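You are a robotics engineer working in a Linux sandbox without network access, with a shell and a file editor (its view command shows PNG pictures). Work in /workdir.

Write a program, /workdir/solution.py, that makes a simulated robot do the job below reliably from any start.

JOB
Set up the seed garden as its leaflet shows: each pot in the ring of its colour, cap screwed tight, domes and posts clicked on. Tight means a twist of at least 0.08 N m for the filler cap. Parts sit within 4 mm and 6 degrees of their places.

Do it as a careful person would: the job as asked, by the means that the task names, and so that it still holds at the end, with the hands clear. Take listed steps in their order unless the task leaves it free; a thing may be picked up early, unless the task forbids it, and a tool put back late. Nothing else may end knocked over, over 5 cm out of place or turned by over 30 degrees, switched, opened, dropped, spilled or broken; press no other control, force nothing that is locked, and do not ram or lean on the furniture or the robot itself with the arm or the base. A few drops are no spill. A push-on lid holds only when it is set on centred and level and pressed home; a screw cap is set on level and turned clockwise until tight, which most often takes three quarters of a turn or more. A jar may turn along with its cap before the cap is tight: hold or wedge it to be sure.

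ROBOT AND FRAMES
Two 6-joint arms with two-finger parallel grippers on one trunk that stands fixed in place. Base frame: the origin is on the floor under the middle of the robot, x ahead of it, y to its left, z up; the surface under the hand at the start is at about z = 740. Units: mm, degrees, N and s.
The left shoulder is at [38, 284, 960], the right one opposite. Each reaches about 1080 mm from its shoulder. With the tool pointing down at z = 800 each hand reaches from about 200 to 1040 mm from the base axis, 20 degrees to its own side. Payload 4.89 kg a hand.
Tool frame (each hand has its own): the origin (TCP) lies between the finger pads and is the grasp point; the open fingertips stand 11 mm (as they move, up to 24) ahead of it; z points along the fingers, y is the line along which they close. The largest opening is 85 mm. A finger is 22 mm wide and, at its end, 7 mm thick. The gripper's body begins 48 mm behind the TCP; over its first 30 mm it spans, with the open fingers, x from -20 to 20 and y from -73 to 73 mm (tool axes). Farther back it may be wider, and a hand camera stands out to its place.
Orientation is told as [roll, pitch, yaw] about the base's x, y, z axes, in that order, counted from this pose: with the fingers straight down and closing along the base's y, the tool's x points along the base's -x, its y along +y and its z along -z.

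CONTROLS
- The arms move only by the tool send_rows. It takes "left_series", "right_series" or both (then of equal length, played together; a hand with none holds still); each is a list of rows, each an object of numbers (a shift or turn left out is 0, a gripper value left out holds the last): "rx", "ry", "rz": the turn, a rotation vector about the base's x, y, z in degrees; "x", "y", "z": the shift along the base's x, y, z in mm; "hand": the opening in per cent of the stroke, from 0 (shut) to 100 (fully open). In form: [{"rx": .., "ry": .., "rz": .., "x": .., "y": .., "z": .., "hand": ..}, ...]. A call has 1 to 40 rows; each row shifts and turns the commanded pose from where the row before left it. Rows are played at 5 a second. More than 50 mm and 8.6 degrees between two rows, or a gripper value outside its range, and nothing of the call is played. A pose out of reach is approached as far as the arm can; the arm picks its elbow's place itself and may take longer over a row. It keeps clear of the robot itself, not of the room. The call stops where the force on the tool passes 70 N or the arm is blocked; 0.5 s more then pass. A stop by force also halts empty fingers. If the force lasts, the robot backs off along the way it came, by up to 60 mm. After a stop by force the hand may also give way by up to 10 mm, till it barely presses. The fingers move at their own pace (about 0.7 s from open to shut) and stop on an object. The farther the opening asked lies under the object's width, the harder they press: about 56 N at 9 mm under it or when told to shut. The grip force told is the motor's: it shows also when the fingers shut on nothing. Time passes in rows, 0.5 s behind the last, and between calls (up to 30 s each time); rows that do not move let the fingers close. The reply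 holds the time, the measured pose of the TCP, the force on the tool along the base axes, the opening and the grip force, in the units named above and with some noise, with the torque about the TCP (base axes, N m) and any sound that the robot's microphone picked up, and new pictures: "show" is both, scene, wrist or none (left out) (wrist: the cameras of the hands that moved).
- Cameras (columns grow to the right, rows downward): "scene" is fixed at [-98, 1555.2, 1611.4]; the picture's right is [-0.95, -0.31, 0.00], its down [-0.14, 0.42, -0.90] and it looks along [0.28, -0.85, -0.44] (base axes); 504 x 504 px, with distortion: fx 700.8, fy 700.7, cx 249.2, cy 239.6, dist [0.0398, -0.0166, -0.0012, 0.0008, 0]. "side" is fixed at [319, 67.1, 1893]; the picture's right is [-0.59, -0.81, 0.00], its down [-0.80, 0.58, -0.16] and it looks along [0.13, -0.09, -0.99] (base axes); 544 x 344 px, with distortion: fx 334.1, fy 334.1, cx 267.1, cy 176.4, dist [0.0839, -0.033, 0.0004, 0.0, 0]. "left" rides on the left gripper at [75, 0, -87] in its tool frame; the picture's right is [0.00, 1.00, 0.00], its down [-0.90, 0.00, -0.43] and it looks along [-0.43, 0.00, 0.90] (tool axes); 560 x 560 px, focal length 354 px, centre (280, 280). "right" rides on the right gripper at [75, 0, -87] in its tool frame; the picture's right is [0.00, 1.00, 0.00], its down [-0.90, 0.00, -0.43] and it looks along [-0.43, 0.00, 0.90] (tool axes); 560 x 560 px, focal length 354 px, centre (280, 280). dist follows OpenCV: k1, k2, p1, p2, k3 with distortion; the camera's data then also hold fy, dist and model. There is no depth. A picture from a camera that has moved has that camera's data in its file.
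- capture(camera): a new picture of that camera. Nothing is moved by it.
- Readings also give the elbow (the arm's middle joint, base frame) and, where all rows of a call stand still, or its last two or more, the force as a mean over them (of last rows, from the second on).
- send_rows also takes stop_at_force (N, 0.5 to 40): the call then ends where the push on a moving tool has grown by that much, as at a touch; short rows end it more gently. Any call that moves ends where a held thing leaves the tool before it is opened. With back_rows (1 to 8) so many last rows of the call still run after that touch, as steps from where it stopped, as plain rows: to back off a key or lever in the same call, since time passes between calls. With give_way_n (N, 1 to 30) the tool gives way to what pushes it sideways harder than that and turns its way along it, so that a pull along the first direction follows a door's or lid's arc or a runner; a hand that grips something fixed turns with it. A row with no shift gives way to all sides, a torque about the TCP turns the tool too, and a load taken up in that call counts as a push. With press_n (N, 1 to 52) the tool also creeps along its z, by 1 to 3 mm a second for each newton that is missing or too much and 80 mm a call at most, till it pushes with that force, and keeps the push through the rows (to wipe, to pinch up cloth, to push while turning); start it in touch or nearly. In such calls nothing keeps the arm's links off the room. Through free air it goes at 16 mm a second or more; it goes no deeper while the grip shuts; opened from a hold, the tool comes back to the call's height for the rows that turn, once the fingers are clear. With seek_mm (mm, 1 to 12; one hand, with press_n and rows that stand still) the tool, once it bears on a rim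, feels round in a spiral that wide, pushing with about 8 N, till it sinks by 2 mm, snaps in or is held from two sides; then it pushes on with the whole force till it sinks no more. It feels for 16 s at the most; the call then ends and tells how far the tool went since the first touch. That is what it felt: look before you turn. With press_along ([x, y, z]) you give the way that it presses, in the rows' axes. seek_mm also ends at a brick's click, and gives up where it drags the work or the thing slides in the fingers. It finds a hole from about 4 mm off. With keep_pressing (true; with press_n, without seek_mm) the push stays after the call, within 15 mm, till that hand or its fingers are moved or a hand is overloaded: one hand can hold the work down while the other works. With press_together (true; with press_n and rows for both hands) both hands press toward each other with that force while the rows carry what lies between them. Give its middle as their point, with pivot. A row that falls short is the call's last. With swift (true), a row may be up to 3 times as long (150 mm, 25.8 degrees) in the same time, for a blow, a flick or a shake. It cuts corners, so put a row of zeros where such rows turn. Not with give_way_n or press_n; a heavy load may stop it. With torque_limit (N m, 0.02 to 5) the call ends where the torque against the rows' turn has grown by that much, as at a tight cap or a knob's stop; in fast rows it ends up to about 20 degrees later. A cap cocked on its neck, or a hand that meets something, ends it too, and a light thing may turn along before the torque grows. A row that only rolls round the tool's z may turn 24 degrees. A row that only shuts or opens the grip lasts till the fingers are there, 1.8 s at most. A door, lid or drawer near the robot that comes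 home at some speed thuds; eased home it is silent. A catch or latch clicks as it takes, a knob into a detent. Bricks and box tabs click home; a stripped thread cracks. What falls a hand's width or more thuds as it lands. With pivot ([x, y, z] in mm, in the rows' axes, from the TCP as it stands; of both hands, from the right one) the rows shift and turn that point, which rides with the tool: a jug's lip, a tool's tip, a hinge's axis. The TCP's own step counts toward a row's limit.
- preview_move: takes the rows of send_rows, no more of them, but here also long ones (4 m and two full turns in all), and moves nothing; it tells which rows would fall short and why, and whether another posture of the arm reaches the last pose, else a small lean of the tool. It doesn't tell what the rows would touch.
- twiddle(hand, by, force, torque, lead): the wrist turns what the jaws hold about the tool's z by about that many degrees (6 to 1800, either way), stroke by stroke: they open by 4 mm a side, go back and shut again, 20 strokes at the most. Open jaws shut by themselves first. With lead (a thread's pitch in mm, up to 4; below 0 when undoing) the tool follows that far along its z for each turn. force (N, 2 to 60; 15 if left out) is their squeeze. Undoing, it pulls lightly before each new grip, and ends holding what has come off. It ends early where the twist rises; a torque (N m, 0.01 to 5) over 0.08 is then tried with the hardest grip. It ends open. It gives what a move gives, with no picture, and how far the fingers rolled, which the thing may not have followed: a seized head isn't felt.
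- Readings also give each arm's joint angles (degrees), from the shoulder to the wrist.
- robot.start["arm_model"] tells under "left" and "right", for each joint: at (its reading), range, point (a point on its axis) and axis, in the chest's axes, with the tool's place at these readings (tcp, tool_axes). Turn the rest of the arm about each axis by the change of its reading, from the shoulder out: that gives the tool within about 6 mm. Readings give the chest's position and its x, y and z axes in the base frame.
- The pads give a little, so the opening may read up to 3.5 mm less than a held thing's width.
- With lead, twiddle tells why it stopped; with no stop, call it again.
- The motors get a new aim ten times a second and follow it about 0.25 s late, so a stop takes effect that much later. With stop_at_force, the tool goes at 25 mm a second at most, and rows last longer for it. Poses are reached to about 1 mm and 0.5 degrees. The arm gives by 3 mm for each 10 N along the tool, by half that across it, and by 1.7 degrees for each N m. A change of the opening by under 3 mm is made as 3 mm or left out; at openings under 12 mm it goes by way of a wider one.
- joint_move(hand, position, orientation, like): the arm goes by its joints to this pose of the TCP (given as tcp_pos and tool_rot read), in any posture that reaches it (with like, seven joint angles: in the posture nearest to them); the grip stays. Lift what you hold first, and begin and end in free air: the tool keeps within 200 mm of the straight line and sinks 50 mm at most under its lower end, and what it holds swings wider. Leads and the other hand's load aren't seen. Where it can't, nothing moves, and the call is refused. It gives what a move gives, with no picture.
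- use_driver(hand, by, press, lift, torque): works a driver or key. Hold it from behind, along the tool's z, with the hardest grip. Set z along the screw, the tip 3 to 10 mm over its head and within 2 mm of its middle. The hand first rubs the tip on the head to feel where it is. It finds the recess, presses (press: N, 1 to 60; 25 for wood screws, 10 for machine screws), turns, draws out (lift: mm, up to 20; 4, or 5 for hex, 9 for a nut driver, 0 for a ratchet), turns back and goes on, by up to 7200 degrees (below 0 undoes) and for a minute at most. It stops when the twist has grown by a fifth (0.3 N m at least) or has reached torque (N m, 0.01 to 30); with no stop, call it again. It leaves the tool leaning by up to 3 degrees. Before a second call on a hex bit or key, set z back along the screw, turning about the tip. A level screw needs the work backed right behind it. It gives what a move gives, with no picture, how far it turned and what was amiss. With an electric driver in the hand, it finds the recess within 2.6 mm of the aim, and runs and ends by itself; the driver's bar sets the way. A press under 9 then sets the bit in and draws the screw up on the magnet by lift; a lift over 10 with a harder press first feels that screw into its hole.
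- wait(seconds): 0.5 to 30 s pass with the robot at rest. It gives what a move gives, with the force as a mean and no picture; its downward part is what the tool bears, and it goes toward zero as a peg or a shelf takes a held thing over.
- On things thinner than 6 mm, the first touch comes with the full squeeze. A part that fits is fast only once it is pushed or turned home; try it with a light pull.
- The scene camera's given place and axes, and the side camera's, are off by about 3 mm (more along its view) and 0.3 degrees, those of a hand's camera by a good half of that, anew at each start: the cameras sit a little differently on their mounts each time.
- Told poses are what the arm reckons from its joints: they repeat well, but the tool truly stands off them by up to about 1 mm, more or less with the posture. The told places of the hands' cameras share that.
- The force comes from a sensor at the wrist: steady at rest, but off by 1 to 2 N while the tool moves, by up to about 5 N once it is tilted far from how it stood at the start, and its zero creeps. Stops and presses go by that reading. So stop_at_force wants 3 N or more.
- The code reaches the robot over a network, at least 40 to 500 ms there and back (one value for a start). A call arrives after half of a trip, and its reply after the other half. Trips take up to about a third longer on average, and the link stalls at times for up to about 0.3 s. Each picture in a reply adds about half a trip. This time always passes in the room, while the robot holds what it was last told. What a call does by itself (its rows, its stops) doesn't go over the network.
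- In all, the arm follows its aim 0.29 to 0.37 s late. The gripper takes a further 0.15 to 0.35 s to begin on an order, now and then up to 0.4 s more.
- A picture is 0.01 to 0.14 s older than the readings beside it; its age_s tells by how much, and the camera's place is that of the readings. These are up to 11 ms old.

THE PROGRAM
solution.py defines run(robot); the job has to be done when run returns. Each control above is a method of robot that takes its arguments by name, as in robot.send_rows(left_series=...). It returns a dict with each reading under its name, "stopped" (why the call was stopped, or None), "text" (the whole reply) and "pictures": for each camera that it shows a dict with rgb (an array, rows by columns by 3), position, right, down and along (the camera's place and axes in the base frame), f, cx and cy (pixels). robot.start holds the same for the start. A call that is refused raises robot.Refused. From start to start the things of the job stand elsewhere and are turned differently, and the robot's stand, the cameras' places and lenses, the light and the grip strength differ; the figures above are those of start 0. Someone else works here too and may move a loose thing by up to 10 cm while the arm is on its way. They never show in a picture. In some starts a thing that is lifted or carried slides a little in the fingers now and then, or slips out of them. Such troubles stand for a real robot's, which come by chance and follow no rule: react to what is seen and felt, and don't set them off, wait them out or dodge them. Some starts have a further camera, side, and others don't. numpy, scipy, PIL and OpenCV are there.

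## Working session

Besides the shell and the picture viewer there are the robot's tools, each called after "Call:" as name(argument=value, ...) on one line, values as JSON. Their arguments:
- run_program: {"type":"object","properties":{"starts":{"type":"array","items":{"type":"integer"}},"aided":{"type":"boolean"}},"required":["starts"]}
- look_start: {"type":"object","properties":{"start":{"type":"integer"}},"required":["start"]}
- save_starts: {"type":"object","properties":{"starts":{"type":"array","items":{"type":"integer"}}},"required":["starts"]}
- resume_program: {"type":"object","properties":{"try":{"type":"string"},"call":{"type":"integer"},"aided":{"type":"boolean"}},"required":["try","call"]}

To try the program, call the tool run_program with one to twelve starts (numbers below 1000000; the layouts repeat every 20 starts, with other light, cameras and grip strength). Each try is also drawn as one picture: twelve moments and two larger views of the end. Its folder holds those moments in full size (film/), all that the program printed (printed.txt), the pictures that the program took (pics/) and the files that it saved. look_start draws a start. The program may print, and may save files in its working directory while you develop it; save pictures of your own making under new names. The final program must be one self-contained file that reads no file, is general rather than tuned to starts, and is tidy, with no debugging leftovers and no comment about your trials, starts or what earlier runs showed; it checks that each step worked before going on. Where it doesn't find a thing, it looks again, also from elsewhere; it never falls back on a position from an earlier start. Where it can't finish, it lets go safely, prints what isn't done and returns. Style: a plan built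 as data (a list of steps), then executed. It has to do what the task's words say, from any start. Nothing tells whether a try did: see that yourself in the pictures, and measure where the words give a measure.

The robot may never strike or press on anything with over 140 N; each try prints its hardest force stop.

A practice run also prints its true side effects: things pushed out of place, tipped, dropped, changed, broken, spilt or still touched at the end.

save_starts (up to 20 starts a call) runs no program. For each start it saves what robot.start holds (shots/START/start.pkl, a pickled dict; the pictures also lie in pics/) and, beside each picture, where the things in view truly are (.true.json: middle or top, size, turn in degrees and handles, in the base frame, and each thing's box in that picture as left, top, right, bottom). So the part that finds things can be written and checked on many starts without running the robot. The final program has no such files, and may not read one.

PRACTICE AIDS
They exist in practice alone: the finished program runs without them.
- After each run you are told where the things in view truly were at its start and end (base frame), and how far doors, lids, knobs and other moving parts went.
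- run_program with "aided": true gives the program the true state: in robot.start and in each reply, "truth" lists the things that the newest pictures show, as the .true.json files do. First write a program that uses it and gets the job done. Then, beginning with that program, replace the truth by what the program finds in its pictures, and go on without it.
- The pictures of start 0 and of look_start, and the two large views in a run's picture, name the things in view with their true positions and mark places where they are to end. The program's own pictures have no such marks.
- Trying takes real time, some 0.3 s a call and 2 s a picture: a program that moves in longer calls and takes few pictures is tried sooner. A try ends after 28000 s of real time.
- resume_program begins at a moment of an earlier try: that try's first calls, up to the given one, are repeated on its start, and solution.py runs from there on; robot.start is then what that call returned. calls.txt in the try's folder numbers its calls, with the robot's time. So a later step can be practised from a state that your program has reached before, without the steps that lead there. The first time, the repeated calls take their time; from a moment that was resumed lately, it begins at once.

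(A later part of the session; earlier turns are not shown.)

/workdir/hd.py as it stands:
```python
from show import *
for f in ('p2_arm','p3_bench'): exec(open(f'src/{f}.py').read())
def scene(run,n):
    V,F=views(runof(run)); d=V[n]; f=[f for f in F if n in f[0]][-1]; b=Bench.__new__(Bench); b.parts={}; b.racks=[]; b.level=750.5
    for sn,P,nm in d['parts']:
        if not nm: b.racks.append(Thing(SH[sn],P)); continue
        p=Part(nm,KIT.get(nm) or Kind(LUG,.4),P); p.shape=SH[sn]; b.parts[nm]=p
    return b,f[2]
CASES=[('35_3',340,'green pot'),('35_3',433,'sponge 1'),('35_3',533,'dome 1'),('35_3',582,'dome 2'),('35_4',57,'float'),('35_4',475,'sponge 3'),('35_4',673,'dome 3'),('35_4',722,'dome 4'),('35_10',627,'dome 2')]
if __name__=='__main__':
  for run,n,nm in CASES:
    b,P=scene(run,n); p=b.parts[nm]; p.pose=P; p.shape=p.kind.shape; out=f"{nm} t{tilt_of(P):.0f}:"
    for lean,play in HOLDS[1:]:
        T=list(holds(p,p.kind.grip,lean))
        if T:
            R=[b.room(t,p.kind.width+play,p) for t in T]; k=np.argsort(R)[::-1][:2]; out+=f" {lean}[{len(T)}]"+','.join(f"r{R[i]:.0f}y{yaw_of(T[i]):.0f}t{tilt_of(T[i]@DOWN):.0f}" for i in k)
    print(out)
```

```bash
cd /workdir && sed -n 1,380p src/p1_vision.py
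```

```text
"""Sets up the seed garden as its leaflet shows.

Each part is found with a hand's camera by fitting its drawn shape to the edges in the
picture.  It is measured again in the fingers just over its place, set in by feel, and
checked in a new picture before the next step of PLAN begins.
Lengths are in mm, angles in degrees; a pose is a 4 x 4 matrix.
"""
from dataclasses import dataclass, field, replace
from functools import cache, cached_property
from itertools import count, product

import cv2
import numpy as np
from scipy.spatial import KDTree
from scipy.spatial.transform import Rotation


# ---------------------------------------------------------------------------- poses

def shift(x=0.0, y=0.0, z=0.0):
    pose = np.eye(4)
    pose[:3, 3] = x, y, z
    return pose


def turn(x=0.0, y=0.0, z=0.0):
    """The turn by a rotation vector."""
    pose = np.eye(4)
    pose[:3, :3] = Rotation.from_rotvec([x, y, z], degrees=True).as_matrix()
    return pose


def inverse(pose):
    return np.linalg.inv(pose)


def carry(pose, points):
    return np.asarray(points, float) @ pose[:3, :3].T + pose[:3, 3]


def origin(pose):
    return pose[:3, 3].copy()


def moved_to(pose, point):
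    return shift(*(point - origin(pose))) @ pose


def heading(pose):
    return float(np.degrees(np.arctan2(pose[1, 0], pose[0, 0])))


def tilt_of(pose):
    return float(np.degrees(np.arccos(np.clip(pose[2, 2], -1, 1))))


def turn_between(first, second):
    """The rotation vector, in base axes, that takes the first pose's axes to the second's."""
    return Rotation.from_matrix(second[:3, :3] @ first[:3, :3].T).as_rotvec(degrees=True)


def length(vector):
    return float(np.linalg.norm(vector))


def unit(vectors):
    return vectors / np.maximum(np.linalg.norm(vectors, axis=-1, keepdims=True), 1e-9)


def spread(first, last):
    return np.linspace(first, last, int(abs(last - first) / 8) + 2)


# ---------------------------------------------------------------------------- shapes
# An edge yields sample points with their tangents and the way out of the surface that it
# bounds.  Its cue tells that surface from its surroundings: a colour, "light", "dark" or "any".

@dataclass
class Rim:
    """A level circle; half is +1 for the arc that faces the eye, -1 for the far one."""
    z: float
    radius: float
    cue: str
    half: int = 0
    centre: tuple = (0, 0)

    def sample(self, eye):
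        angle = np.linspace(0, 2 * np.pi, int(np.clip(2.2 * self.radius, 12, 40)), endpoint=False)
        out = np.c_[np.cos(angle), np.sin(angle), 0 * angle]
        points = np.array([*self.centre, self.z]) + self.radius * out
        facing = np.sum(unit(eye - points) * out, axis=1)
        keep = facing * self.half >= (0.08 if self.half > 0 else 0)
        return points[keep], np.cross([0, 0, 1], out)[keep], out[keep]


@dataclass
class Flank:
    """The two outlines of a cone from radius r0 at z0 to radius r1 at z1."""
    z0: float
    r0: float
    z1: float
    r1: float
    cue: str
    centre: tuple = (0, 0)

    def sample(self, eye):
        to_eye = eye[:2] - self.centre
        slope = (self.r1 - self.r0) / (self.z1 - self.z0)
        cosine = (self.r0 + slope * (eye[2] - self.z0)) / max(length(to_eye), 1e-6)
        if abs(cosine) > 0.9:
            return np.zeros((3, 0, 3))
        z = np.linspace(self.z0, self.z1, int(np.clip((self.z1 - self.z0) / 3, 3, 24)))
        angle = np.arctan2(to_eye[1], to_eye[0]) + np.repeat([1, -1], len(z)) * np.arccos(cosine)
        out = np.c_[np.cos(angle), np.sin(angle), 0 * angle]
        z = np.tile(z, 2)[:, None]
        points = np.array([*self.centre, 0]) + (self.r0 + slope * (z - self.z0)) * out + z * [0, 0, 1]
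        return points, slope * out + [0, 0, 1], out


@dataclass
class Frame:
    """The straight sides of a level rectangle, without its round corners."""
    z: float
    half_x: float
    half_y: float
    corner: float
    cue: str
    centre: tuple = (0, 0)
    sides: int = 4    # with 2, only its ends along x

    def sample(self, eye):
        points, outs = [], []
        for out in np.array([[1, 0, 0], [-1, 0, 0], [0, 1, 0], [0, -1, 0]])[:self.sides]:
            reach, span = (self.half_x, self.half_y) if out[0] else (self.half_y, self.half_x)
            along = np.linspace(-1, 1, int(np.clip(span / 4, 5, 26)))[:, None] * (span - self.corner)
            points.append(np.array([*self.centre, self.z]) + reach * out + along * np.cross([0, 0, 1], out))
            outs.append(np.tile(out, (len(along), 1)))
        outs = np.concatenate(outs).astype(float)
        return np.concatenate(points), np.cross([0, 0, 1], outs), outs


@dataclass
class Cone:
    z0: float
    r0: float
    z1: float
    r1: float
    centre: tuple = (0, 0)
    cue: str = None

    def gap(self, points):
        """How far the points lie outside; below zero inside."""
        z = points[..., 2]
        radius = np.interp(z, [self.z0, self.z1], [self.r0, self.r1])
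        aside = np.linalg.norm(points[..., :2] - self.centre, axis=-1) - radius
        return np.maximum(aside, np.maximum(self.z0 - z, z - self.z1))

    def points(self):
        z, angle = np.meshgrid(spread(self.z0, self.z1), np.radians(np.arange(0, 360, 15)))
        radius = np.interp(z, [self.z0, self.z1], [self.r0, self.r1])
        return np.stack([radius * np.cos(angle), radius * np.sin(angle), z], -1).reshape(-1, 3) + [*self.centre, 0]


@dataclass(eq=False)
class Contour:
    """One cone's share in the silhouette of a stack of them, from whichever side it is seen."""
    cone: Cone
    stack: list
    cue: str

    def sample(self, eye):
        x, y, z = eye - [0, 0, (self.cone.z0 + self.cone.z1) / 2]
        axes = turn(z=np.degrees(np.arctan2(y, x)))[:3, :3].T
        return [part @ axes for part in self.seen_from(3 * round(np.degrees(np.arctan2(np.hypot(x, y), z)) / 3))]

    @cache
    def seen_from(self, angle):
        cone = self.cone
        eye = carry(turn(y=angle), [0, 0, 400]) + [0, 0, (cone.z0 + cone.z1) / 2]
        parts = [Flank(cone.z0, cone.r0, cone.z1, cone.r1, self.cue).sample(eye)]
        for z, radius, face in ((cone.z0, cone.r0, -1), (cone.z1, cone.r1, 1)):
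            points, tangents, outs = Rim(z, radius, self.cue).sample(eye)
            parts.append((points, tangents, 0.3 * outs + [0, 0, face]))
        points, tangents, outs = map(np.concatenate, zip(*parts))
        rays = (points + 0.4 * outs)[:, None] + np.arange(-60, 61, 2)[:, None] * unit(eye - points)[:, None]
        grazing = np.min([other.gap(rays) for other in self.stack], axis=(0, 2)) > 0
        return points[grazing], tangents[grazing], outs[grazing]


@dataclass
class Box:
    x: tuple
    y: tuple
    z: tuple

    def gap(self, points):
        return np.max([abs(points[..., axis] - (first + last) / 2) - abs(last - first) / 2
                       for axis, (first, last) in enumerate((self.x, self.y, self.z))], axis=0)

    def points(self):
        return np.stack(np.meshgrid(spread(*self.x), spread(*self.y), spread(*self.z)), -1).reshape(-1, 3)


@dataclass
class Shape:
    """Edges to look for and solids that hide or hinder, with the origin under the middle."""
    name: str
    height: float
    radius: float
    edges: list
    solids: list
    round: bool = True
    flat: float = 1.0    # the share of its width along y that a grip leaves it
    tint: str = None     # the colour by which it is told from others of its shape
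    mouth: tuple = ()    # the edges of its open end, where its outline doesn't tell that from the other

    @cached_property
    def points(self):
        return np.concatenate([solid.points() for solid in self.solids])

    @cached_property
    def crown(self):
        """Points just inside its upper end, where its colour shows from any side."""
        return self.points[self.points[:, 2] > 0.7 * self.height] * [0.85, 0.85, 1]

    @cached_property
    def resting_tilt(self):
        """The tilt at which it lies on its side."""
        heights = {tilt: carry(turn(y=tilt), self.points)[:, 2] for tilt in range(70, 111)}
        return min(heights, key=lambda tilt: heights[tilt].mean() - heights[tilt].min())

    @cached_property
    def toppled(self):
        """The shape as it is looked for when it lies or leans."""
        return replace(self, edges=[Contour(cone, self.solids, cue)
                                    for cone in self.solids for cue in (cone.cue or self.tint or "light", "any")])

    def outline(self, eye):
        parts = [edge.sample(eye) for edge in self.edges]
        cues = np.repeat([edge.cue for edge in self.edges], [len(part[0]) for part in parts])
        return (*(np.concatenate([part[i] for part in parts]) * [1, self.flat, 1] for i in range(3)), cues)


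RING_COLOURS = ("green", "purple", "yellow", "orange")
RINGS = dict(zip(RING_COLOURS, [(-99, -20), (-33, -20), (33, -20), (99, -20)]))
SLEEVE, NECK, HANDLE = (-66, 34), (66, 34), (0, 31)
PEGS = [(157, -20), (-157, -20)]

TANK = Shape("tank", 75, 175, [
    Frame(74.5, 139.6, 59.7, 16, "light"), Frame(74.5, 136.6, 56.7, 14, "dark"),
    Frame(74.5, 139.6, 59.7, 16, "sage"), Frame(2, 140, 60, 16, "sage"),
    Rim(33.3, 17.3, "light", 0, SLEEVE), Rim(33.3, 13.9, "dark", 0, SLEEVE),
    *[Frame(29, 14.5, 14.7, 4, "light", (np.sign(x) * 156.5, y)) for x, y in PEGS],
    *[Frame(29, 14.5, 14.7, 4, "sage", (np.sign(x) * 156.5, y)) for x, y in PEGS]],
    [*[Box((-140, 140), (side * 57, side * 60), (0, 75)) for side in (1, -1)],
     *[Box((side * 137, side * 140), (-60, 60), (0, 75)) for side in (1, -1)],
     Cone(0, 17.3, 22, 17.3, SLEEVE)], round=False)

LUG = Shape("lug", 43, 21, [
    Frame(29.3, 14.7, 14.7, 4, "sage"), Frame(29.3, 14.7, 14.7, 4, "light"),
    *2 * [Rim(42.3, 3.7, "any"), Rim(29.5, 4, "any", 1)]],
    [Box((-14.7, 14.7), (-14.7, 14.7), (0, 29)), Cone(29, 3.7, 42, 3.7)])

RACK = Shape("rack", 22, 42, [], [Box((-19, 19), (-38, 38), (0, 22))])
LEAFLET = carry(shift(y=162) @ turn(x=-20), Box((-300, 300), (0, 0), (0, 220)).points())   # in the tank's frame

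DECK = Shape("deck", 10.5, 155, [
    *[Rim(10.5, 25.4, colour, 0, ring) for colour, ring in RINGS.items()],
    Frame(10.4, 143.1, 63.1, 18, "light"), Rim(10.5, 7.4, "dark", 0, SLEEVE), Rim(21.5, 10.2, "dark", 0, NECK)],
    [Box((-143, 143), (-63, 63), (7.5, 10.5)), Box((-136, 136), (-56, 56), (0, 7.5)),
     Box((-28, 28), (25, 37), (10.5, 31)), Cone(10.5, 14, 21.5, 14, NECK)], round=False)

BAR = Shape("lamp bar", 14, 172, [
    Frame(14, 120.1, 10, 2, "sage"), Frame(13.9, 171.1, 20, 10, "light"),
    *8 * [Frame(14, 120.1, 10, 2, "dark", sides=2)], *[Rim(14, 4.8, "dark", 0, (x, 0)) for x, _ in PEGS]],
    [Box((-171, 171), (-20, 20), (0, 14))], round=False)

FLOAT = Shape("float", 79, 13, [
    Rim(77.3, 5, "red", -1), Flank(69, 5, 76, 5, "red"), Rim(68, 5, "red", 1), Flank(24, 5, 65, 5, "any"),
    Rim(18.5, 13.1, "light"), Flank(3, 13.1, 16, 13.1, "any"), Rim(1, 13.1, "any", 1)],
    [Cone(0, 13, 18.5, 13), Cone(18.5, 5, 68, 5), Cone(68, 5, 79, 5, cue="red")])

CAP = Shape("cap", 15.5, 17, [
    Rim(14.8, 16.9, "sage", -1), Rim(14.8, 16.9, "light", 1), Rim(0, 16.8, "any", 1)],
    [Cone(0, 17, 15, 17, cue="sage")])

SEATED_POT = Shape("pot", 59.3, 21, [
    *2 * [Rim(58.7, 13.9, "dark")], Rim(59.3, 17.2, "light", 1), Rim(53.3, 20.7, "light", 1)],
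    [Cone(0, 12.2, 41, 16), Cone(41, 20.8, 53.3, 20.8), Cone(53.3, 17.2, 59.3, 17.2)])
POTS = {colour: replace(SEATED_POT, name=colour + " pot", tint=colour, edges=[
    Rim(58.3, 13.3, "dark"), Rim(59.3, 17.2, "light", 1), Rim(53.3, 20.7, "light", 1), Rim(59.3, 17.2, colour, -1),
    Rim(53.3, 20.8, colour, -1), Flank(42, 20.8, 52, 20.8, colour)]) for colour in RING_COLOURS}
BARE_POTS = {colour: replace(pot, edges=[*pot.edges, Flank(3, 12.5, 40, 15.9, colour), Rim(0.3, 12.1, colour, 1)])
             for colour, pot in POTS.items()}

SPONGE = Shape("sponge", 65.5, 12.5, [
    Rim(65.2, 12.4, "any", -1), Rim(65.2, 12.4, "light", 1), *2 * [Rim(65.4, 2.8, "dark")],
    Flank(26, 10, 63, 12.3, "any")],
    [Cone(0, 8.4, 65.2, 12.4)], tint="brown")
HELD_SPONGE = replace(SPONGE, edges=[
    Rim(65.2, 12.4, "dark", -1), Flank(3, 8.6, 52, 11.6, "any"), Rim(0.5, 8.1, "any", 1)])

DOME = Shape("dome", 31, 20.6, [
    Rim(26, 20, "any", -1), Flank(2, 20.6, 24, 20.5, "any"), Rim(0.5, 20.7, "any", 1)],
    [Cone(0, 20.5, 26, 20.3, cue="any"), Cone(26, 20, 30, 8, cue="any")], tint="blue", mouth=(Rim(0, 17.5, "dark"),))

POST = Shape("post", 156, 7.5, [
    Rim(154.4, 3.9, "dark", -1), Flank(142, 3.9, 153, 3.9, "dark"), Rim(140, 3.9, "dark", 1),
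    Rim(140, 7.2, "light"), Flank(12, 7.45, 137, 7.45, "any"), Rim(0, 7.45, "any", 1)],
    [Cone(0, 7.5, 140, 7.5), Cone(140, 3.9, 155, 3.9, cue="dark")])


def fingertips(opening):
    """How far the fingertips stand ahead of the TCP."""
    return 24.0 - 13.0 * (max(opening - 10, 0) / 75) ** 2


def gripper(opening):
    """The hand's solids in the tool frame."""
    tip, half = fingertips(opening), opening / 2
    solids = [Box((-20, 20), (-40, 40), (-80, -48)), Cone(-300, 52, -70, 40), Cone(-300, 28, -64, 24, (72, 0))]
    for side in (1, -1):
        solids += [Box((-11, 11), (side * half, side * (half + 7)), (tip - 38, tip)),
                   Box((-8, 8), (side * half, side * (half + 13)), (tip - 38, tip - 6)),
                   Box((-18, 18), (side * (half + 1), side * (half + 20)), (-60, tip - 38)),
                   Box((-14, 14), (side * half, side * (half / 2 + 52)), (-80, tip - 38))]
    return solids


@dataclass(eq=False)
class Thing:
    shape: Shape
    pose: np.ndarray
    score: float = 0.0

    def gap(self, points):
        local = carry(inverse(self.pose), points) / [1, self.shape.flat, 1]
        return np.min([solid.gap(local) for solid in self.shape.solids], axis=0)

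    @property
    def points(self):
        return carry(self.pose, self.shape.points)


# ---------------------------------------------------------------------------- pictures
# Colour: hue, its tolerance, its drift in glare, least and most saturation, least and most value.
COLOURS = {
    "sage": (143, 24, 0, 0.08, 0.42, 0.12, 2), "red": (1, 9, 0, 0.42, 2, 0.2, 2),
    "green": (119, 16, 2, 0.22, 2, 0.05, 2), "purple": (266, 18, 0, 0.22, 2, 0.05, 2),
    "yellow": (48, 12, 19, 0.36, 2, 0.12, 2), "orange": (19, 11, 2, 0.45, 2, 0.12, 2),
    "brown": (23, 8, 0, 0.25, 0.75, 0.05, 0.85), "blue": (203, 18, 0, 0.07, 0.5, 0.15, 2)}


def white_of(rgb):
    """The camera's colour cast, from the picture's light and nearly grey parts."""
    pixels = rgb[::4, ::4].reshape(-1, 3).astype(float)
    top = pixels.max(axis=1)
    pixels = pixels[(top < 245) & (top > 90) & (np.ptp(pixels, axis=1) < 0.22 * top)]
    if len(pixels) < 200:
        return np.ones(3)
    pixels = pixels[pixels.sum(axis=1) >= np.median(pixels.sum(axis=1))]
    return np.median(pixels / pixels.mean(axis=1, keepdims=True), axis=0)


def read(image, pixels):
    """The image's values at the pixels, interpolated."""
    form = pixels.shape[:-1] + image.shape[2:]
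    if not pixels.size:
        return np.zeros(form)
    grid = np.clip(np.nan_to_num(pixels), -1, 9999).astype(np.float32).reshape(len(pixels), -1, 2)
    return cv2.remap(image, grid, None, cv2.INTER_LINEAR, borderMode=cv2.BORDER_REPLICATE).reshape(form)


@dataclass(eq=False)
class Rig:
    """What is learnt about one arm and its camera."""
    mount: np.ndarray                                             # the camera in the tool frame
    skew: np.ndarray = field(default_factory=lambda: np.eye(4))   # the hand's lean that its readings don't tell
    lift: float = 0.0                                             # makes its heights agree with the other arm's
    white: np.ndarray = None                                      # the camera's colour cast
```

```bash
cd /workdir && sed -n 380,740p src/p1_vision.py
```

```text
    white: np.ndarray = None                                      # the camera's colour cast

    def tool(self, reading):
        return moved_to(self.skew @ reading, origin(reading) + [0, 0, self.lift])


class View:
    """A picture of a hand's camera, with the hand's pose and opening at that time."""

    def __init__(self, picture, rig, reading, opening):
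        self.rig, self.reading, self.opening = rig, reading, opening
        self.focal, self.middle = picture["f"], np.array([picture["cx"], picture["cy"]]) - 0.5
        balanced = np.minimum(picture["rgb"] * (rig.white.max() / rig.white / 255), 1)
        self.rgb = cv2.GaussianBlur(balanced.astype(np.float32), (0, 0), 0.7)
        self.maps = {}

    @property
    def pose(self):
        return self.rig.tool(self.reading) @ self.rig.mount

    def project(self, points):
        local = carry(inverse(self.pose), points)
        return self.focal * local[..., :2] / np.maximum(local[..., 2:], 1.0) + self.middle

    def project_edges(self, points, tangents, outs):
        """The pixels of edge points, and the edges' outward normals in the picture."""
        pixels = self.project(points)
        normals = unit(self.project(points + 0.05 * tangents) - pixels)[..., ::-1] * [1, -1]
        outward = np.sum(normals * (self.project(points + 0.05 * outs) - pixels), axis=-1, keepdims=True)
        return pixels, np.where(outward < 0, -normals, normals)

    @cached_property
    def free(self):
        """One where the picture shows the room, zero on its border and round the gripper."""
        mask = np.zeros(self.rgb.shape[:2], np.uint8)
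        mask[2:-2, 2:-2] = 1
        for box in gripper(self.opening):
            if isinstance(box, Box):
                corners = [(x, y, z) for x in box.x for y in box.y for z in box.z]
                hull = cv2.convexHull(self.project(carry(self.rig.tool(self.reading), corners)).astype(np.int32))
                cv2.fillConvexPoly(mask, hull, 0)
        return cv2.erode(mask, np.ones((9, 9), np.uint8)).astype(np.float32)

    def map(self, cue, blur=0.0):
        """How much each pixel is of a colour; for the other cues its brightness, or all its channels."""
        if (cue, blur) not in self.maps:
            if blur:
                image = cv2.GaussianBlur(self.map(cue), (0, 0), blur).reshape(self.map(cue).shape)
            elif cue not in COLOURS:
                image = self.rgb if cue == "any" else self.rgb.mean(axis=2, keepdims=True)
            else:
                hue, saturation, value = cv2.split(cv2.cvtColor(self.rgb, cv2.COLOR_RGB2HSV))
                middle, tolerance, drift, s_low, s_high, v_low, v_high = COLOURS[cue]
                glare = np.clip((value - 0.82) / 0.15, 0, 1)    # it shifts hues and washes them out
                middle, tolerance, s_low = middle + drift * glare, tolerance + 10 * glare, s_low * (1 - 0.4 * glare)
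                margins = [(tolerance - np.abs((hue - middle + 180) % 360 - 180)) / 4,
                           (saturation - s_low) / (0.3 * s_low), (s_high - saturation) / 0.1,
                           (value - v_low) / 0.06, (v_high - value) / 0.1]
                image = np.clip(0.5 + np.min(margins, axis=0), 0, 1).astype(np.float32)
            self.maps[cue, blur] = image
        return self.maps[cue, blur]

    def agreement(self, pixels, normals, cues, reach, blur=0.0):
        """How well the two sides of each edge point bear out its cue, from -1 to 1.

        The edge points run along the first axis."""
        result = np.zeros(pixels.shape[:-1])
        for cue in set(cues):
            chosen = cues == cue
            inside, outside = (read(self.map(cue, blur), pixels[chosen] + side * reach * normals[chosen])
                               for side in (-1, 1))
            step = inside - outside
            if cue not in COLOURS:
                step = {"light": step, "dark": -step, "any": np.abs(step)}[cue].max(axis=-1)
                step = step / np.minimum(0.02 + 0.08 * (inside + outside).mean(axis=-1), 0.12)
            result[chosen] = np.clip(step, -1, 1)
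        return result

    def find_edges(self, pixels, normals, cues, reach):
        """For each edge point the offset along its normal to the likeliest edge, and that edge's quality."""
        offsets = np.arange(-reach - 1, reach + 1.01, 0.5)
        line = pixels[:, None] + offsets[:, None] * normals[:, None]
        sideways = normals[:, None, ::-1] * [1, -1]
        profile = sum(read(self.rgb, line + step * sideways) for step in (-1, 0, 1)) / 3
        slope = np.linalg.norm(profile[:, 2:] - profile[:, :-2], axis=2)
        before, here, after = slope[:, :-2], slope[:, 1:-1], slope[:, 2:]
        offsets, line = offsets[2:-2], line[:, 2:-2]
        quality = np.clip(2 * self.agreement(line, np.broadcast_to(normals[:, None], line.shape), cues, 2.0), 0, 1)
        quality *= np.clip(here / 0.02 - 0.5, 0, 1) * ((here >= before) & (here > after))
        best = np.argmax(quality * np.sqrt(here) * np.exp(-(offsets / reach) ** 2), axis=1)
        pick = np.arange(len(best)), best
        fine = 0.25 * (before - after)[pick] / np.minimum((before - 2 * here + after)[pick], -1e-6)
        inside, outside = (np.clip((read(self.rgb, line[pick] + side * normals).min(axis=1) - 0.93) / 0.06, 0, 1)
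                           for side in (-3, 3))   # overexposed white spreads over its edge
        return offsets[best] + np.clip(fine, -0.25, 0.25) + 0.55 * (outside - inside), quality[pick]


# ---------------------------------------------------------------------------- finding and measuring

def visible_outline(shape, pose, view, others):
    """The edge points, in the base frame, that neither the thing itself nor anything else hides."""
    eye = origin(view.pose)
    points, tangents, outs, cues = shape.outline(carry(inverse(pose), eye))
    points, tangents, outs = carry(pose, points), tangents @ pose[:3, :3].T, outs @ pose[:3, :3].T
    steps = np.r_[2.5:100:2.5, 100:length(eye - origin(pose)):5]
    rays = points[:, None] + steps[:, None] * unit(eye - points)[:, None]
    seen = read(view.free, view.project(points)) > 0.99
    seen &= Thing(shape, pose).gap(rays).min(axis=1) > -0.6
    for other in others:
        if length((origin(other.pose) - origin(pose))[:2]) < shape.radius + other.shape.radius + 160:
            seen[seen] &= other.gap(rays[seen]).min(axis=1, initial=1) > -0.3
    return points[seen], tangents[seen], outs[seen], cues[seen]


def rate(shape, pose, views, others=()):
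    """The share of the visible outline that the pictures bear out.

    Little outline earns little, and so does a thing of the wrong colour."""
    found, coloured = [], []
    for view in views:
        points, tangents, outs, cues = visible_outline(shape, pose, view, others)
        crown = view.project(carry(pose, shape.crown))
        showing = read(view.free, crown)
        if shape.tint and showing @ read(view.map(shape.tint), crown) < 0.45 * showing.sum():
            return 0.0
        pixels, normals = view.project_edges(points, tangents, outs)
        offsets, quality = view.find_edges(pixels, normals, cues, 2.5)
        found.extend(quality * np.exp(-(offsets / 1.3) ** 4))
        for colour in COLOURS.keys() & set(cues):
            coloured.extend(read(view.map(colour), (pixels - 2 * normals)[cues == colour]))
    share = sum(found) / max(len(found), 20 if shape.round else 70)
    return float(min(share, 0.25 + np.mean(coloured)) if len(coloured) > 10 else share)


def match(shape, pose, view, others, reach):
    """The visible edge points, their normals in the picture, and the offsets and qualities of the edges found."""
    points, tangents, outs, cues = visible_outline(shape, pose, view, others)
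    pixels, normals = view.project_edges(points, tangents, outs)
    return points, normals, *view.find_edges(pixels, normals, cues, reach)


def robust_step(rows, misses, weights, prior, reach):
    """The step in some unknowns that best explains the misses, heedless of outliers.

    The unknowns are counted in their own likely sizes, and stand at prior now."""
    step = np.zeros(len(prior))
    for tolerance in np.geomspace(reach, max(reach / 5, 0.45), 6):
        weight = weights / (1 + ((misses - rows @ step) / tolerance) ** 2) ** 1.5
        stiffness = rows.T @ (weight[:, None] * rows) + np.eye(len(prior))
        step = np.linalg.solve(stiffness, rows.T @ (weight * misses) - prior)
    return step


def fit(shape, pose, views, slack, others=(), frame=None, reaches=(5, 4, 3, 2, 2)):
    """Moves a shape from its guessed pose onto the edges in the pictures.

    slack: how far it may shift and turn along and about the axes of frame (by default the base's
    axes at the shape's origin)."""
    frame = shift(*origin(pose)) if frame is None else frame
    guess, change = pose, np.zeros(6)
    for reach in reaches:
        evidence = []
        for view in views:
            points, normals, offsets, quality = match(shape, pose, view, others, reach)
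            local = carry(inverse(view.pose), points)
            push = np.c_[normals, -np.sum(normals * local[:, :2], axis=1) / local[:, 2]] * view.focal / local[:, 2:]
            push = push @ view.pose[:3, :3].T @ frame[:3, :3]
            twist = np.radians(np.cross(carry(inverse(frame), points), push))
            evidence.append((np.c_[push, twist] * slack, offsets, quality))
        change += robust_step(*map(np.concatenate, zip(*evidence)), change, reach)
        pose = frame @ shift(*(change * slack)[:3]) @ turn(*(change * slack)[3:]) @ inverse(frame) @ guess
    return Thing(shape, pose, rate(shape, pose, views, others))


def fit_rig(shape, pose, views, others):
    """Fits the camera's mount and the arm's skew to pictures of a level thing from several sides.

    Gives the thing's pose, and its score in the picture that bears it out least."""
    rig, mount, skew = views[0].rig, views[0].rig.mount, views[0].rig.skew
    slack = np.r_[8, 8, 8, 3, 3, 3, 3, 0.3, 0.3, 0.3, 0.5, 0.5, np.full(3 * len(views), 0.4)]

    def assume(change):
        """Sets the rig accordingly; gives the thing's pose for each picture, as the readings err a little."""
        place, spin, offset, tilt, lean, errors = np.split(change * slack, [3, 4, 7, 10, 12])
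        rig.mount, rig.skew = mount @ shift(*offset) @ turn(*tilt), turn(*lean) @ skew
        return [shift(*place + error) @ pose @ turn(z=spin[0]) for error in errors.reshape(-1, 3)]

    def across(change):
        """Where the matched points come to lie in the pictures, measured along their normals."""
        return np.concatenate([np.sum(view.project(carry(seen, own)) * normal, axis=1)
                               for view, seen, own, normal in zip(views, assume(change), owns, normals)])

    change = np.zeros(len(slack))
    for reach in (10, 8, 6, 4, 3, 2, 2):
        poses = assume(change)
        points, normals, offsets, quality = zip(*(match(shape, seen, view, others, reach)
                                                  for seen, view in zip(poses, views)))
        owns = [carry(inverse(seen), matched) for seen, matched in zip(poses, points)]
        rows = np.array([across(change + nudge) - across(change) for nudge in 0.01 * np.eye(len(slack))]).T / 0.01
        change += robust_step(rows, np.concatenate(offsets), np.concatenate(quality), change, reach)
    poses = assume(change)
    score = min(rate(shape, seen, [view], others) for seen, view in zip(poses, views))
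    return Thing(shape, np.mean(poses, axis=0), score)


def rough_scores(shape, pose, shifts, view, step):
    """How well the picture suits the shape at pose plus each of the shifts, to within step."""
    eye = origin(view.pose)
    points, tangents, outs, cues = shape.outline(carry(inverse(pose), eye))
    if not shape.round:
        points, tangents, outs, cues = points[::3], tangents[::3], outs[::3], cues[::3]
    axes, points = pose[:3, :3].T, carry(pose, points)
    _, normals = view.project_edges(points, tangents @ axes, outs @ axes)
    pixels = view.project(points[:, None] + shifts)
    reach = max(1.5, round(0.7 * step * view.focal / length(eye - origin(pose))))
    agreement = view.agreement(pixels, np.broadcast_to(normals[:, None], pixels.shape), cues, reach, reach / 2)
    weights = np.where(cues == "any", 0.6, 1.0)
    return weights @ (np.maximum(agreement, -0.3) * read(view.free, pixels)) / weights.sum()


def square(half, step):
    ticks = np.arange(-half, half + 1e-6, step)
    return np.stack([*np.meshgrid(ticks, ticks), np.zeros((len(ticks),) * 2)], axis=-1).reshape(-1, 3)


LEVEL_SLACK = (8, 8, 0.7, 0, 0, 4)


def stands_clear(shape, pose, others, margin):
    core = carry(pose, np.linspace([0, 0, 6], [0, 0, shape.height - 6], 9))
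    return all(other.gap(core).min() > margin for other in others if other.shape is not RACK)


def distinct(shape, seeds, others, most):
    """The best poses among (score, pose) pairs that differ from each other and lie in no other thing."""
    chosen = []
    for _, pose in sorted(seeds, key=lambda seed: -seed[0]):
        if len(chosen) < most and stands_clear(shape, pose, others, 0) and all(
                length(origin(pose) - origin(other)) > 12 or length(turn_between(pose, other)) > 20 for other in chosen):
            chosen.append(pose)
    return chosen


def search(shape, view, centre, half, others, turns=(0,)):
    """Upright things of this shape that stand at centre's height and within half of it, the best first."""
    step, tile = (2.5, 20) if shape.round else (9, 72)
    shifts, seeds, found = square(tile, step), [], []
    colours = [cue for cue in [shape.tint] + [edge.cue for edge in shape.edges] if cue in COLOURS]
    for place in centre + square(2 * tile * np.ceil((half - tile) / (2 * tile)), 2 * tile):
        around = view.project(place + square(tile + shape.radius, step) + [0, 0, 0.9 * shape.height])
        showing = read(view.free, around) * (read(view.map(colours[0], 2), around) if colours else 1)
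        for angle in turns if showing.max() > 0.3 else ():
            pose = shift(*place) @ turn(z=angle)
            scores = rough_scores(shape, pose, shifts, view, step)
            seeds.append((scores.max(), shift(*shifts[scores.argmax()]) @ pose))
    for pose in distinct(shape, seeds, others, 8):
        if len(turns) > 1:
            pose = sharpen(shape, [pose @ turn(z=angle) for angle in range(-4, 5)], square(step, 3), [view])
        found.append(fit(shape, pose, [view], LEVEL_SLACK, others, reaches=(4, 3, 2, 2)))
    return sorted(found, key=lambda thing: -thing.score)


def sharpen(shape, poses, shifts, views):
    """The one of these poses, with the one of these shifts, that suits the pictures best."""
    scores = np.array([sum(rough_scores(shape, pose, shifts, view, 3) for view in views) for pose in poses])
    pose, best = np.unravel_index(scores.argmax(), scores.shape)
    return shift(*shifts[best]) @ poses[pose]


class Sweep:
    """Scores a shape quickly with its middle at each of many places, on a coarse grid laid over one picture."""
    CELL, CELLS, WAYS = 3, 300, 16

    def __init__(self, view, places):
        self.view, self.tiles, self.responses = view, [], {}
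        cells = np.clip(self.cell(view.project(places)), 30, self.CELLS - 30) @ [1, self.CELLS]
        tiles = (places - places.min(axis=0)) // [95, 95, 50] @ [1, 10, 100]
        for chosen in (np.flatnonzero(tiles == tile) for tile in set(tiles)):
            self.tiles.append((chosen, places[chosen].mean(axis=0), *np.unique(cells[chosen], return_inverse=True)))

    def cell(self, pixels):
        return np.rint((pixels - self.view.middle) / self.CELL + self.CELLS / 2).astype(int)

    def response(self, cue):
        """How well each cell suits an edge of that cue, for each way that the edge may face."""
        if cue not in self.responses:
            pixels = self.view.middle + self.CELL * (np.indices((self.CELLS,) * 2).T - self.CELLS / 2)
            angles = np.linspace(0, 2 * np.pi, self.WAYS, endpoint=False)
            self.responses[cue] = np.ravel([
                self.view.agreement(pixels, np.broadcast_to(normal, pixels.shape), np.repeat(cue, self.CELLS), 3, 1.5)
                .clip(-0.3) * read(self.view.free, pixels) for normal in np.c_[np.cos(angles), np.sin(angles)]
            ]).astype(np.float32) * (0.6 if cue == "any" else 1)
        return self.responses[cue]

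    def scores(self, shape, attitude):
        result = np.zeros(sum(len(chosen) for chosen, *_ in self.tiles))
        for chosen, middle, cells, back in self.tiles:
            pose = shift(*middle) @ attitude
            points, tangents, outs, cues = shape.outline(carry(inverse(pose), origin(self.view.pose)))
            pixels, normals = self.view.project_edges(carry(pose, points), *[tangents, outs] @ pose[:3, :3].T)
            ways = np.rint(np.arctan2(*normals.T[::-1]) * self.WAYS / (2 * np.pi)).astype(int) % self.WAYS
            offsets = np.c_[np.rint((pixels - self.view.project(middle)) / self.CELL).astype(int), ways]
            offsets = offsets @ self.CELLS ** np.arange(3)
            total = sum(self.response(cue).take(offsets[cues == cue, None] + cells, mode="clip").sum(axis=0)
                        for cue in set(cues))
            result[chosen] = total[back] / np.where(cues == "any", 0.6, 1).sum()
        return result


def pin_down(shape, pose, views, others, lean):
    """Fits a round shape from a rough pose, whose tilt may be off by lean; one picture in three may fail it."""
    middle, shifts = shift(z=shape.height / 2), np.array(list(product(range(-4, 5, 2), repeat=3)))
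    leans, swing = ((-lean, 0, lean), 4) if lean else ((0,), 0)
    pose = sharpen(shape, [pose @ middle @ turn(*way) @ inverse(middle) for way in product(leans, leans)], shifts, views)
    pose = fit(shape, pose, views, (4, 4, 4, swing, swing, swing), others, pose @ middle, (4, 3, 2, 2)).pose
    score = np.average(sorted(rate(shape, pose, [view], others) for view in views), weights=(1, 3, 2))
    if shape.mouth:
        score += 0.6 * max(rate(replace(shape, edges=shape.mouth, tint=None), pose, views, others) - 0.08, 0)
    return Thing(shape, pose, score - 0.015 * swing)


def locate(shape, views, centre, half, level, others):
    """Round things of this shape in any attitude, with their middles near centre, from three pictures.

    The best come first; lying on the mat, whose height is level, speaks for a find."""
    heights = np.arange(max(centre[2] - half, level - 6), min(centre[2] + half, level + 92 + shape.height / 2), 6)
    places = np.array([np.r_[centre[:2], z] + square(half, 4) for z in heights])
    if shape.tint:
        places = places[np.median([read(view.map(shape.tint, 5), view.project(places)) for view in views], 0) > 0.25]
    places = places.reshape(-1, 3)
    for other in others:
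        if other.shape is not RACK:
            places = places[other.gap(places) > 3]
    if not len(places):
        return []
    sweeps, seeds, found = [Sweep(view, places) for view in views], [], []
    step = np.degrees(16 / max(shape.height, 2 * shape.radius))
    for tilt in np.linspace(0, 180, round(180 / max(step, 11)) + 1):
        for angle in np.linspace(0, 360, int(360 * np.sin(np.radians(tilt)) / step) + 1, endpoint=False):
            attitude = turn(z=angle) @ turn(y=tilt) @ turn(z=-angle) @ shift(z=-shape.height / 2)
            scores = np.array([sweep.scores(shape.toppled if tilt else shape, attitude) for sweep in sweeps])
            scores = scores.sum(axis=0) - 0.5 * scores.min(axis=0)
            scores[places[:, 2] + carry(attitude, shape.points)[:, 2].min() < level - 16] = 0
            for _ in range(2 if tilt else 8):
                best = places[scores.argmax()]
                seeds.append((scores.max() + 0.2 * (not tilt), shift(*best) @ attitude))
                scores[np.abs(places - best).max(axis=1) < 25] = 0
    for pose in distinct(shape, seeds, others, 16):
        found.append(pin_down(shape.toppled, pose, views, others, step / 3))
        if tilt_of(found[-1].pose) < 12:
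            upright = shift(*carry(found[-1].pose, [0, 0, shape.height / 2])) @ shift(z=-shape.height / 2)
            found[-1:] = [pin_down(look, upright, views, others, 0) for look in (shape, shape.toppled)]
    found = [thing for thing in found if stands_clear(shape, thing.pose, others, 2)]
    return sorted(found, key=lambda thing: -thing.score - 0.07 * (abs(thing.points[:, 2].min() - level) < 3))
```

```bash
cd /workdir && sed -n 136,168p src/p3_bench.py && python3 build.py dev snap=0 extra=x_slip2.py && cat src/hooks.py | head -150
```

```text
        local = carry(inverse(tool), np.concatenate(points))
        local = local[(np.hypot(*local[:, :2].T) < 125) & (local[:, 2] < fingertips(opening) - 1)]
        return min(solid.gap(local).min(initial=14) for solid in gripper(opening))

    def roomiest(self, arm, tools, opening, part, yaw, least=-np.inf):
        """The pose with most room among those that the arm reaches, the nearer to yaw the better; or None."""
        rooms, yaws = np.array([self.room(tool, opening, part) for tool in tools]), np.array([*map(yaw_of, tools)])
        for index in np.argsort(0.01 * abs(yaws - yaw) + 100 * (abs(yaws) > YAW_LIMIT) - rooms):
            if rooms[index] >= least and arm.reaches(above(tools[index], 70), above(tools[index], -8)):
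                return tools[index]
        return None

    # ---- finding

    def survey(self):
        """Finds the tank, and round about it the rest of the kit."""
        self.parts, self.racks = {}, []
        for x, y, pitch in [(520, 100, 8), (700, 100, -5), (520, -150, 8), (520, 350, 8), (350, 100, 8)]:
            target = np.array([x, y, self.level])
            if not self.parts:
                self.collect(["tank"], self.look_at(self.take_arm(target), target, 460, 0, pitch), target, 250)
        if not self.parts:
            raise Mishap("the tank is nowhere to be seen")
        tank = self.parts["tank"]
        self.level = tank.pose[2, 3]
        for x, y in [(-55, 270), (-55, 0), (-55, -300), (-160, 300), (20, 330), (-55, 450), (-55, 150),
                     (-190, 0), (-55, -150), (-160, -300), (20, -300), (-55, -450)]:
            missing = [name for name in KIT if name not in self.parts]
            if missing:
                target = origin(tank.pose) + [x, y, 0]
                self.collect(missing, self.look_at(self.take_arm(target), target, 410, 0, 8), target, 170)
        if len(self.parts) < len(KIT):
            raise Mishap("nowhere to be seen: " + ", ".join(name for name in KIT if name not in self.parts))


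# ============================================================ DEV HOOKS (not in the final program)
import pickle as _pk, time as _tm, base64 as _b64, traceback as _tb, re as _re
_LOG = open("log.txt", "w"); _S = {"n": 0, "views": [], "fits": [], "depth": 0, "t0": _tm.time(), "truth": {}, "step": -1}
def _log(*a): print(*a, file=_LOG, flush=True)
def _f(v, d=1): return "[" + " ".join(f"{x:.{d}f}" for x in v) + "]"
def lean(T): return float(np.degrees(np.arccos(np.clip(T[2, 2], -1, 1))))
def _p(T): return f"{_f(origin(T))} h{heading(T):.1f} l{lean(T):.1f}"
_KNOWN = _re.compile(r"^(time_s|left_|right_|chest|picture|left joints allow|right joints allow)")
class _Robot:
    def __init__(s, r): s.r = r; s.start = r.start; s.Refused = r.Refused
    def __getattr__(s, name):
        fn = getattr(s.r, name)
        def call(**k):
            try: r = fn(**k)
            except Exception as e: _log("   !!", name, repr(e)[:300]); raise
            _S["n"] += 1
            if r.get("truth"): _S["last_truth"] = r["truth"]
            if name == "capture": return r
            if name == "preview_move":
                if "short" in r["text"]: _log("     preview", r["text"][:110])
                return r
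            side = k.get("hand") or ("left" if "left_series" in k else "right" if "right_series" in k else _S.get("side", "left")); _S["side"] = side
            rows = k.get(side + "_series", []); opts = {a: b for a, b in k.items() if "series" not in a and a != "hand"}
            if side + "_tcp_pos" not in r: _log(f"  #{_S['n']} {name} {r['text'][:300]}"); return r
            extra = " | ".join(l for l in r["text"].split("\n") if l.strip() and not _KNOWN.match(l))
            extra = extra.replace("; the commanded pose now lies on the row's line, as far along as the tool got", "").replace("the force on the tool changed by as much as was asked", "TOUCH")
            hand = [round(x["hand"] * .853, 1) for x in rows if "hand" in x][:1]
            _log(f"  #{_S['n']} t{r['time_s']:.0f} {side[0]} {name if name != 'send_rows' else len(rows)} {opts or ''}{hand or ''} -> {_f(r[side+'_tcp_pos'])} {_f(r[side+'_tool_rot'])} "
                 f"F{_f(r.get(side+'_mean force', r[side+'_force']))} T{_f(r[side+'_wrist_torque'],3)} w{r[side+'_grip_width']} g{r[side+'_grasp_force']} {extra}")
            return r
        return call
_SH = {**{k: v for k, v in list(globals().items()) if isinstance(v, Shape)}, **{f"{k}[{c}]": s for k, v in list(globals().items()) if isinstance(v, dict) for c, s in v.items() if isinstance(s, Shape)}}
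_SH.update({"L:" + k: v.toppled for k, v in list(_SH.items()) if v.round and all(isinstance(c, Cone) for c in v.solids)})
def _sn(shape):
    if shape.edges and isinstance(shape.edges[0], Contour): return next(k for k, v in _SH.items() if k.startswith("L:") and v.name == shape.name)
    return next(k for k, v in _SH.items() if v.edges is shape.edges)
_look0 = Arm.look
def _look(self):
    v = _look0(self); v.n = _S["n"]; v.side = self.side
    _S["views"].append(dict(n=v.n, side=self.side, tool=v.reading, w=v.opening, rig=dict(vars(v.rig)), f=v.focal, mid=v.middle,
        parts=[(_sn(p.shape), p.pose.copy(), getattr(p, "name", "")) for p in _S["bench"].others()], load=self.load and self.load.name, truth=_S.get("last_truth"), step=_S["step"]))
    _log(f"  #{v.n} look {self.side}")
    return v
Arm.look = _look
_fit0, _search0, _me0, _ml0 = fit, search, Bench.measure, Bench.measure_load
def _rec(tag, t, pose, views, frame=None, more=""):
    ns = [v.n for v in views]; d = origin(t.pose) - origin(pose)
    if frame is not None: d = d @ frame[:3, :3]
    _log(f"     {tag} {ns} {t.score:.2f} {_p(t.pose)} d{_f(d)} {more}"); _S["fits"].append((ns, _sn(t.shape), t.pose, t.score, dict(vars(views[0].rig))))
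def _deep(fn, *a, **k):
    _S["depth"] += 1
    try: return fn(*a, **k)
    finally: _S["depth"] -= 1
def fit(shape, pose, views, slack, others=(), *a, **k):
    t = _fit0(shape, pose, views, slack, others, *a, **k)
    if not _S["depth"]: _rec("fit " + shape.name, t, pose, views)
    return t
_fr0 = fit_rig
def fit_rig(shape, pose, views, others):
    m0 = views[0].rig.mount; t = _fr0(shape, pose, views, others); m = inverse(m0) @ views[0].rig.mount
    _rec("rig", t, pose, views, more="mount " + _f(origin(m),2) + _f(turn_between(np.eye(4), m),2) + " skew " + _f(turn_between(np.eye(4), views[0].rig.skew),2) + _tr(_S["bench"].parts["deck"], pose=t.pose))
    return t
def _me(self, part, views, pose, *a, **k):
    import sys
    t = _deep(_me0, self, part, views, pose, *a, **k); who = sys._getframe(1).f_code.co_name
    if who != "check_neighbours" or t.score < part.kind.sure: _rec(f"{who} {part.name}", t, pose, views, more=_tr(part, pose=t.pose))
    return t
def _tr(part, frame=None, pose=None):
    """truth minus estimate"""
    T = _S.get("last_truth"); pose = part.pose if pose is None else pose
    if not T: return ""
    key = {"float": "float", "deck": "deck", "tank": "tank", "cap": "cap", "lamp": "bar"}.get(part.name.split()[0], part.name if "pot" in part.name else part.name.split()[0]).replace(" pot", " net pot")
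    C = [t for t in T if key in t["name"]]
    if not C: return ""
    h = {"deck": 29, "float": 80, "sponge": 66}.get(key, part.shape.height); c = carry(pose, [0, 0, h / 2]); t = min(C, key=lambda t: length(np.array(t["centre"]) - c)); d = np.array(t["centre"]) - c
    return f" TRUE{_f(d, 0)} tilt{t['tilt']}"
def _ml(self, arm, view):
    part, before = arm.load, arm.load.pose
    try: _deep(_ml0, self, arm, view)
    finally:
        t = Thing(part.shape, part.pose, rate(part.shape, part.pose, [view])); G = arm.in_hand @ DOWN
        _rec("load " + part.name, t, before, [view], arm.tool, f"in hand {_f(origin(G))} {_f(turn_between(np.eye(4), G))}" + _tr(part, arm.tool))
Bench.measure, Bench.measure_load = _me, _ml
def search(shape, view, centre, *a, **k):
    t0 = _tm.time(); f = _deep(_search0, shape, view, centre, *a, **k)
    if f and f[0].score > 0.45 or _S["step"] >= 0: _log(f"     search {shape.name} #{view.n} z{centre[2]:.0f} {_tm.time()-t0:.1f}s " + "; ".join(f"{t.score:.2f} {_f(origin(t.pose),0)}" for t in f[:5 if _S["step"] < 0 else 2]))
    for t in f[:4]:
        if t.score > 0.4: _S["fits"].append(([view.n], _sn(shape), t.pose, t.score, dict(vars(view.rig))))
    return f
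_lo0 = locate
def locate(shape, views, centre, half, heights, others):
    t0 = _tm.time(); F = _deep(_lo0, shape, views, centre, half, heights, others); G = []; ns = [v.n for v in views]
    for f in F:
        if all(length(origin(f.pose) - origin(g.pose)) > 10 for g in G): G.append(f)
    P = next(p for p in _S["bench"].parts.values() if p.kind.shape is shape)
    _log(f"     locate {shape.name} {ns} {_tm.time()-t0:.0f}s " + "; ".join(f"{t.score:.2f} {_f(carry(t.pose, [0, 0, shape.height / 2]), 0)} l{lean(t.pose):.0f} az{np.degrees(np.arctan2(t.pose[1, 2], t.pose[0, 2])):.0f}" + _tr(P, pose=t.pose) * (t is G[0]) for t in G[:3]))
    for t in G[:1]: _S["fits"].append((ns, _sn(t.shape), t.pose, t.score, dict(vars(views[0].rig))))
    return F
_ch0 = Bench.choose_hold
def _ch(self, arm, part):
    h, o = _ch0(self, arm, part); T = part.pose @ h
    if tilt_of(h @ DOWN) > 3 or tilt_of(part.pose) > 3: _log(f"     hold lean {tilt_of(h @ DOWN):.0f} {part.missed[-1:]} hand tilt {tilt_of(T @ DOWN):.0f} yaw {yaw_of(T):.0f} room {self.room(T, o, part):.0f}")
    return h, o
Bench.choose_hold = _ch
_M0 = Mishap.__init__
def _mi(self, *a): _M0(self, *a); _log("  MISHAP", *a)
Mishap.__init__ = _mi
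def _dump(b):
    return dict(parts=[{**vars(p), "shape": _sn(p.shape), "kind": None} for p in b.parts.values()], racks=[r.pose for r in b.racks], level=b.level, working=b.working and b.working.side,
        arms={s: dict(aim=a.aim, rig=dict(vars(a.rig)), calibrated=a.calibrated) for s, a in b.arms.items()}, n=_S["n"])
_co0, _B0, _sv0, _run0 = carry_out, Bench.__init__, Bench.survey, run
def _Bi(self, robot):
    if _RESUME:
        robot.start = dict(robot.start); robot.start["pictures"] = {s: {"position": [0, 0, 0], "right": [1, 0, 0], "down": [0, 1, 0], "along": [0, 0, 1]} for s in ("left", "right")}
    _B0(self, robot); _S["bench"] = self
Bench.__init__ = _Bi
def _sv(self, *a):
    if not _RESUME or _S.get("resumed"): return _sv0(self, *a)
    st = _pk.loads(_b64.b64decode(_RESUME)); _S["n"] = st["n"]; _S["first"] = _FIRST if _FIRST is not None else st["step"]; _S["resumed"] = True
    for d in st["parts"]:
        p = Part(d["name"], KIT.get(d["name"]) or Kind(LUG, 0.4), d["pose"]); vars(p).update({**d, "kind": p.kind, "shape": _SH[d["shape"]]}); self.parts[p.name] = p
    self.racks = [Thing(RACK, p) for p in st["racks"]]
    self.level = st["level"]; self.working = self.arms.get(st["working"])
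    for s, d in st["arms"].items():
        a = self.arms[s]; a.aim, a.calibrated, a.rig = d["aim"], d["calibrated"], Rig(**d["rig"])
        if _AT: a.aim = a.tool; _S["n"] = _AT
Bench.survey = _sv
class _Stop(BaseException): pass
def carry_out(bench, step):
    i = next(i for i, s in enumerate(PLAN) if s is step)
    if i < _S["step"]: _log("== again", step.part); return _co0(bench, step)
    if i < _S.get("first", 0): return
    if i != _S["step"]:
        bench.robot.wait(seconds=0.5) if _SNAP else None
        _S["step"] = i; _pk.dump(dict(_dump(bench), step=i), open(f"state{i}.pkl", "wb"))
    if i > _LAST: raise _Stop
    _log(f"== step {i} {step.part} -> {step.onto[0]}  (call {_S['n']}, real {_tm.time()-_S['t0']:.0f}s)")
    return _co0(bench, step)
def run(robot):
    try: _run0(_Robot(robot))
    except _Stop: pass
    except Exception: _log(_tb.format_exc()); print(_tb.format_exc()[-150:])
    finally:
        _log(f"== end real {_tm.time()-_S['t0']:.0f}s"); _pk.dump({k: _S[k] for k in ("views", "fits")}, open("views.pkl", "wb"))
```

```bash
cd /workdir && ls start0/pics shots | head -60; ls runs/035_start3 | head; cat hd2.py
```

```text
shots:
0
1
10
100
101
102
103
104
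105
106
107
108
109
11
110
111
112
113
114
115
116
117
118
119
12
13
14
15
16
17
18
19
2
3
4
5
6
7
8
9

start0/pics:
000_left.json
000_left.png
000_right.json
000_right.png
000_scene.json
000_scene.png
000_side.json
000_side.png
calls.txt
film
film.png
log.txt
pics
printed.txt
solution.py
state0.pkl
state1.pkl
state11.pkl
from hd import *
class A:
    def reaches(s,*g): return abs(yaw_of(g[0]))<150
for run,n,nm in CASES+[('35_10',245,'orange pot'),('35_10',765,'post 2'),('35_3',261,'yellow pot')]:
    b,P=scene(run,n); p=b.parts[nm]; p.pose=P; p.shape=p.kind.shape; p.lost=True; t0=time.time()
    try:
        h,o=b.choose_hold(A(),p); T=P@h; print(nm,f"t{tilt_of(P):.0f}",p.missed,f"hand tilt {tilt_of(T@DOWN):.0f} yaw {yaw_of(T):.0f} room {b.room(T,o,p):.0f} roll {T[2,1]:.2f} camera {T[2,0]:.2f}",f"{time.time()-t0:.0f}s",np.round(b.open_spots(p)[:3])[:,:2].tolist())
    except Mishap as e: print(nm,e,f"{time.time()-t0:.0f}s")
```

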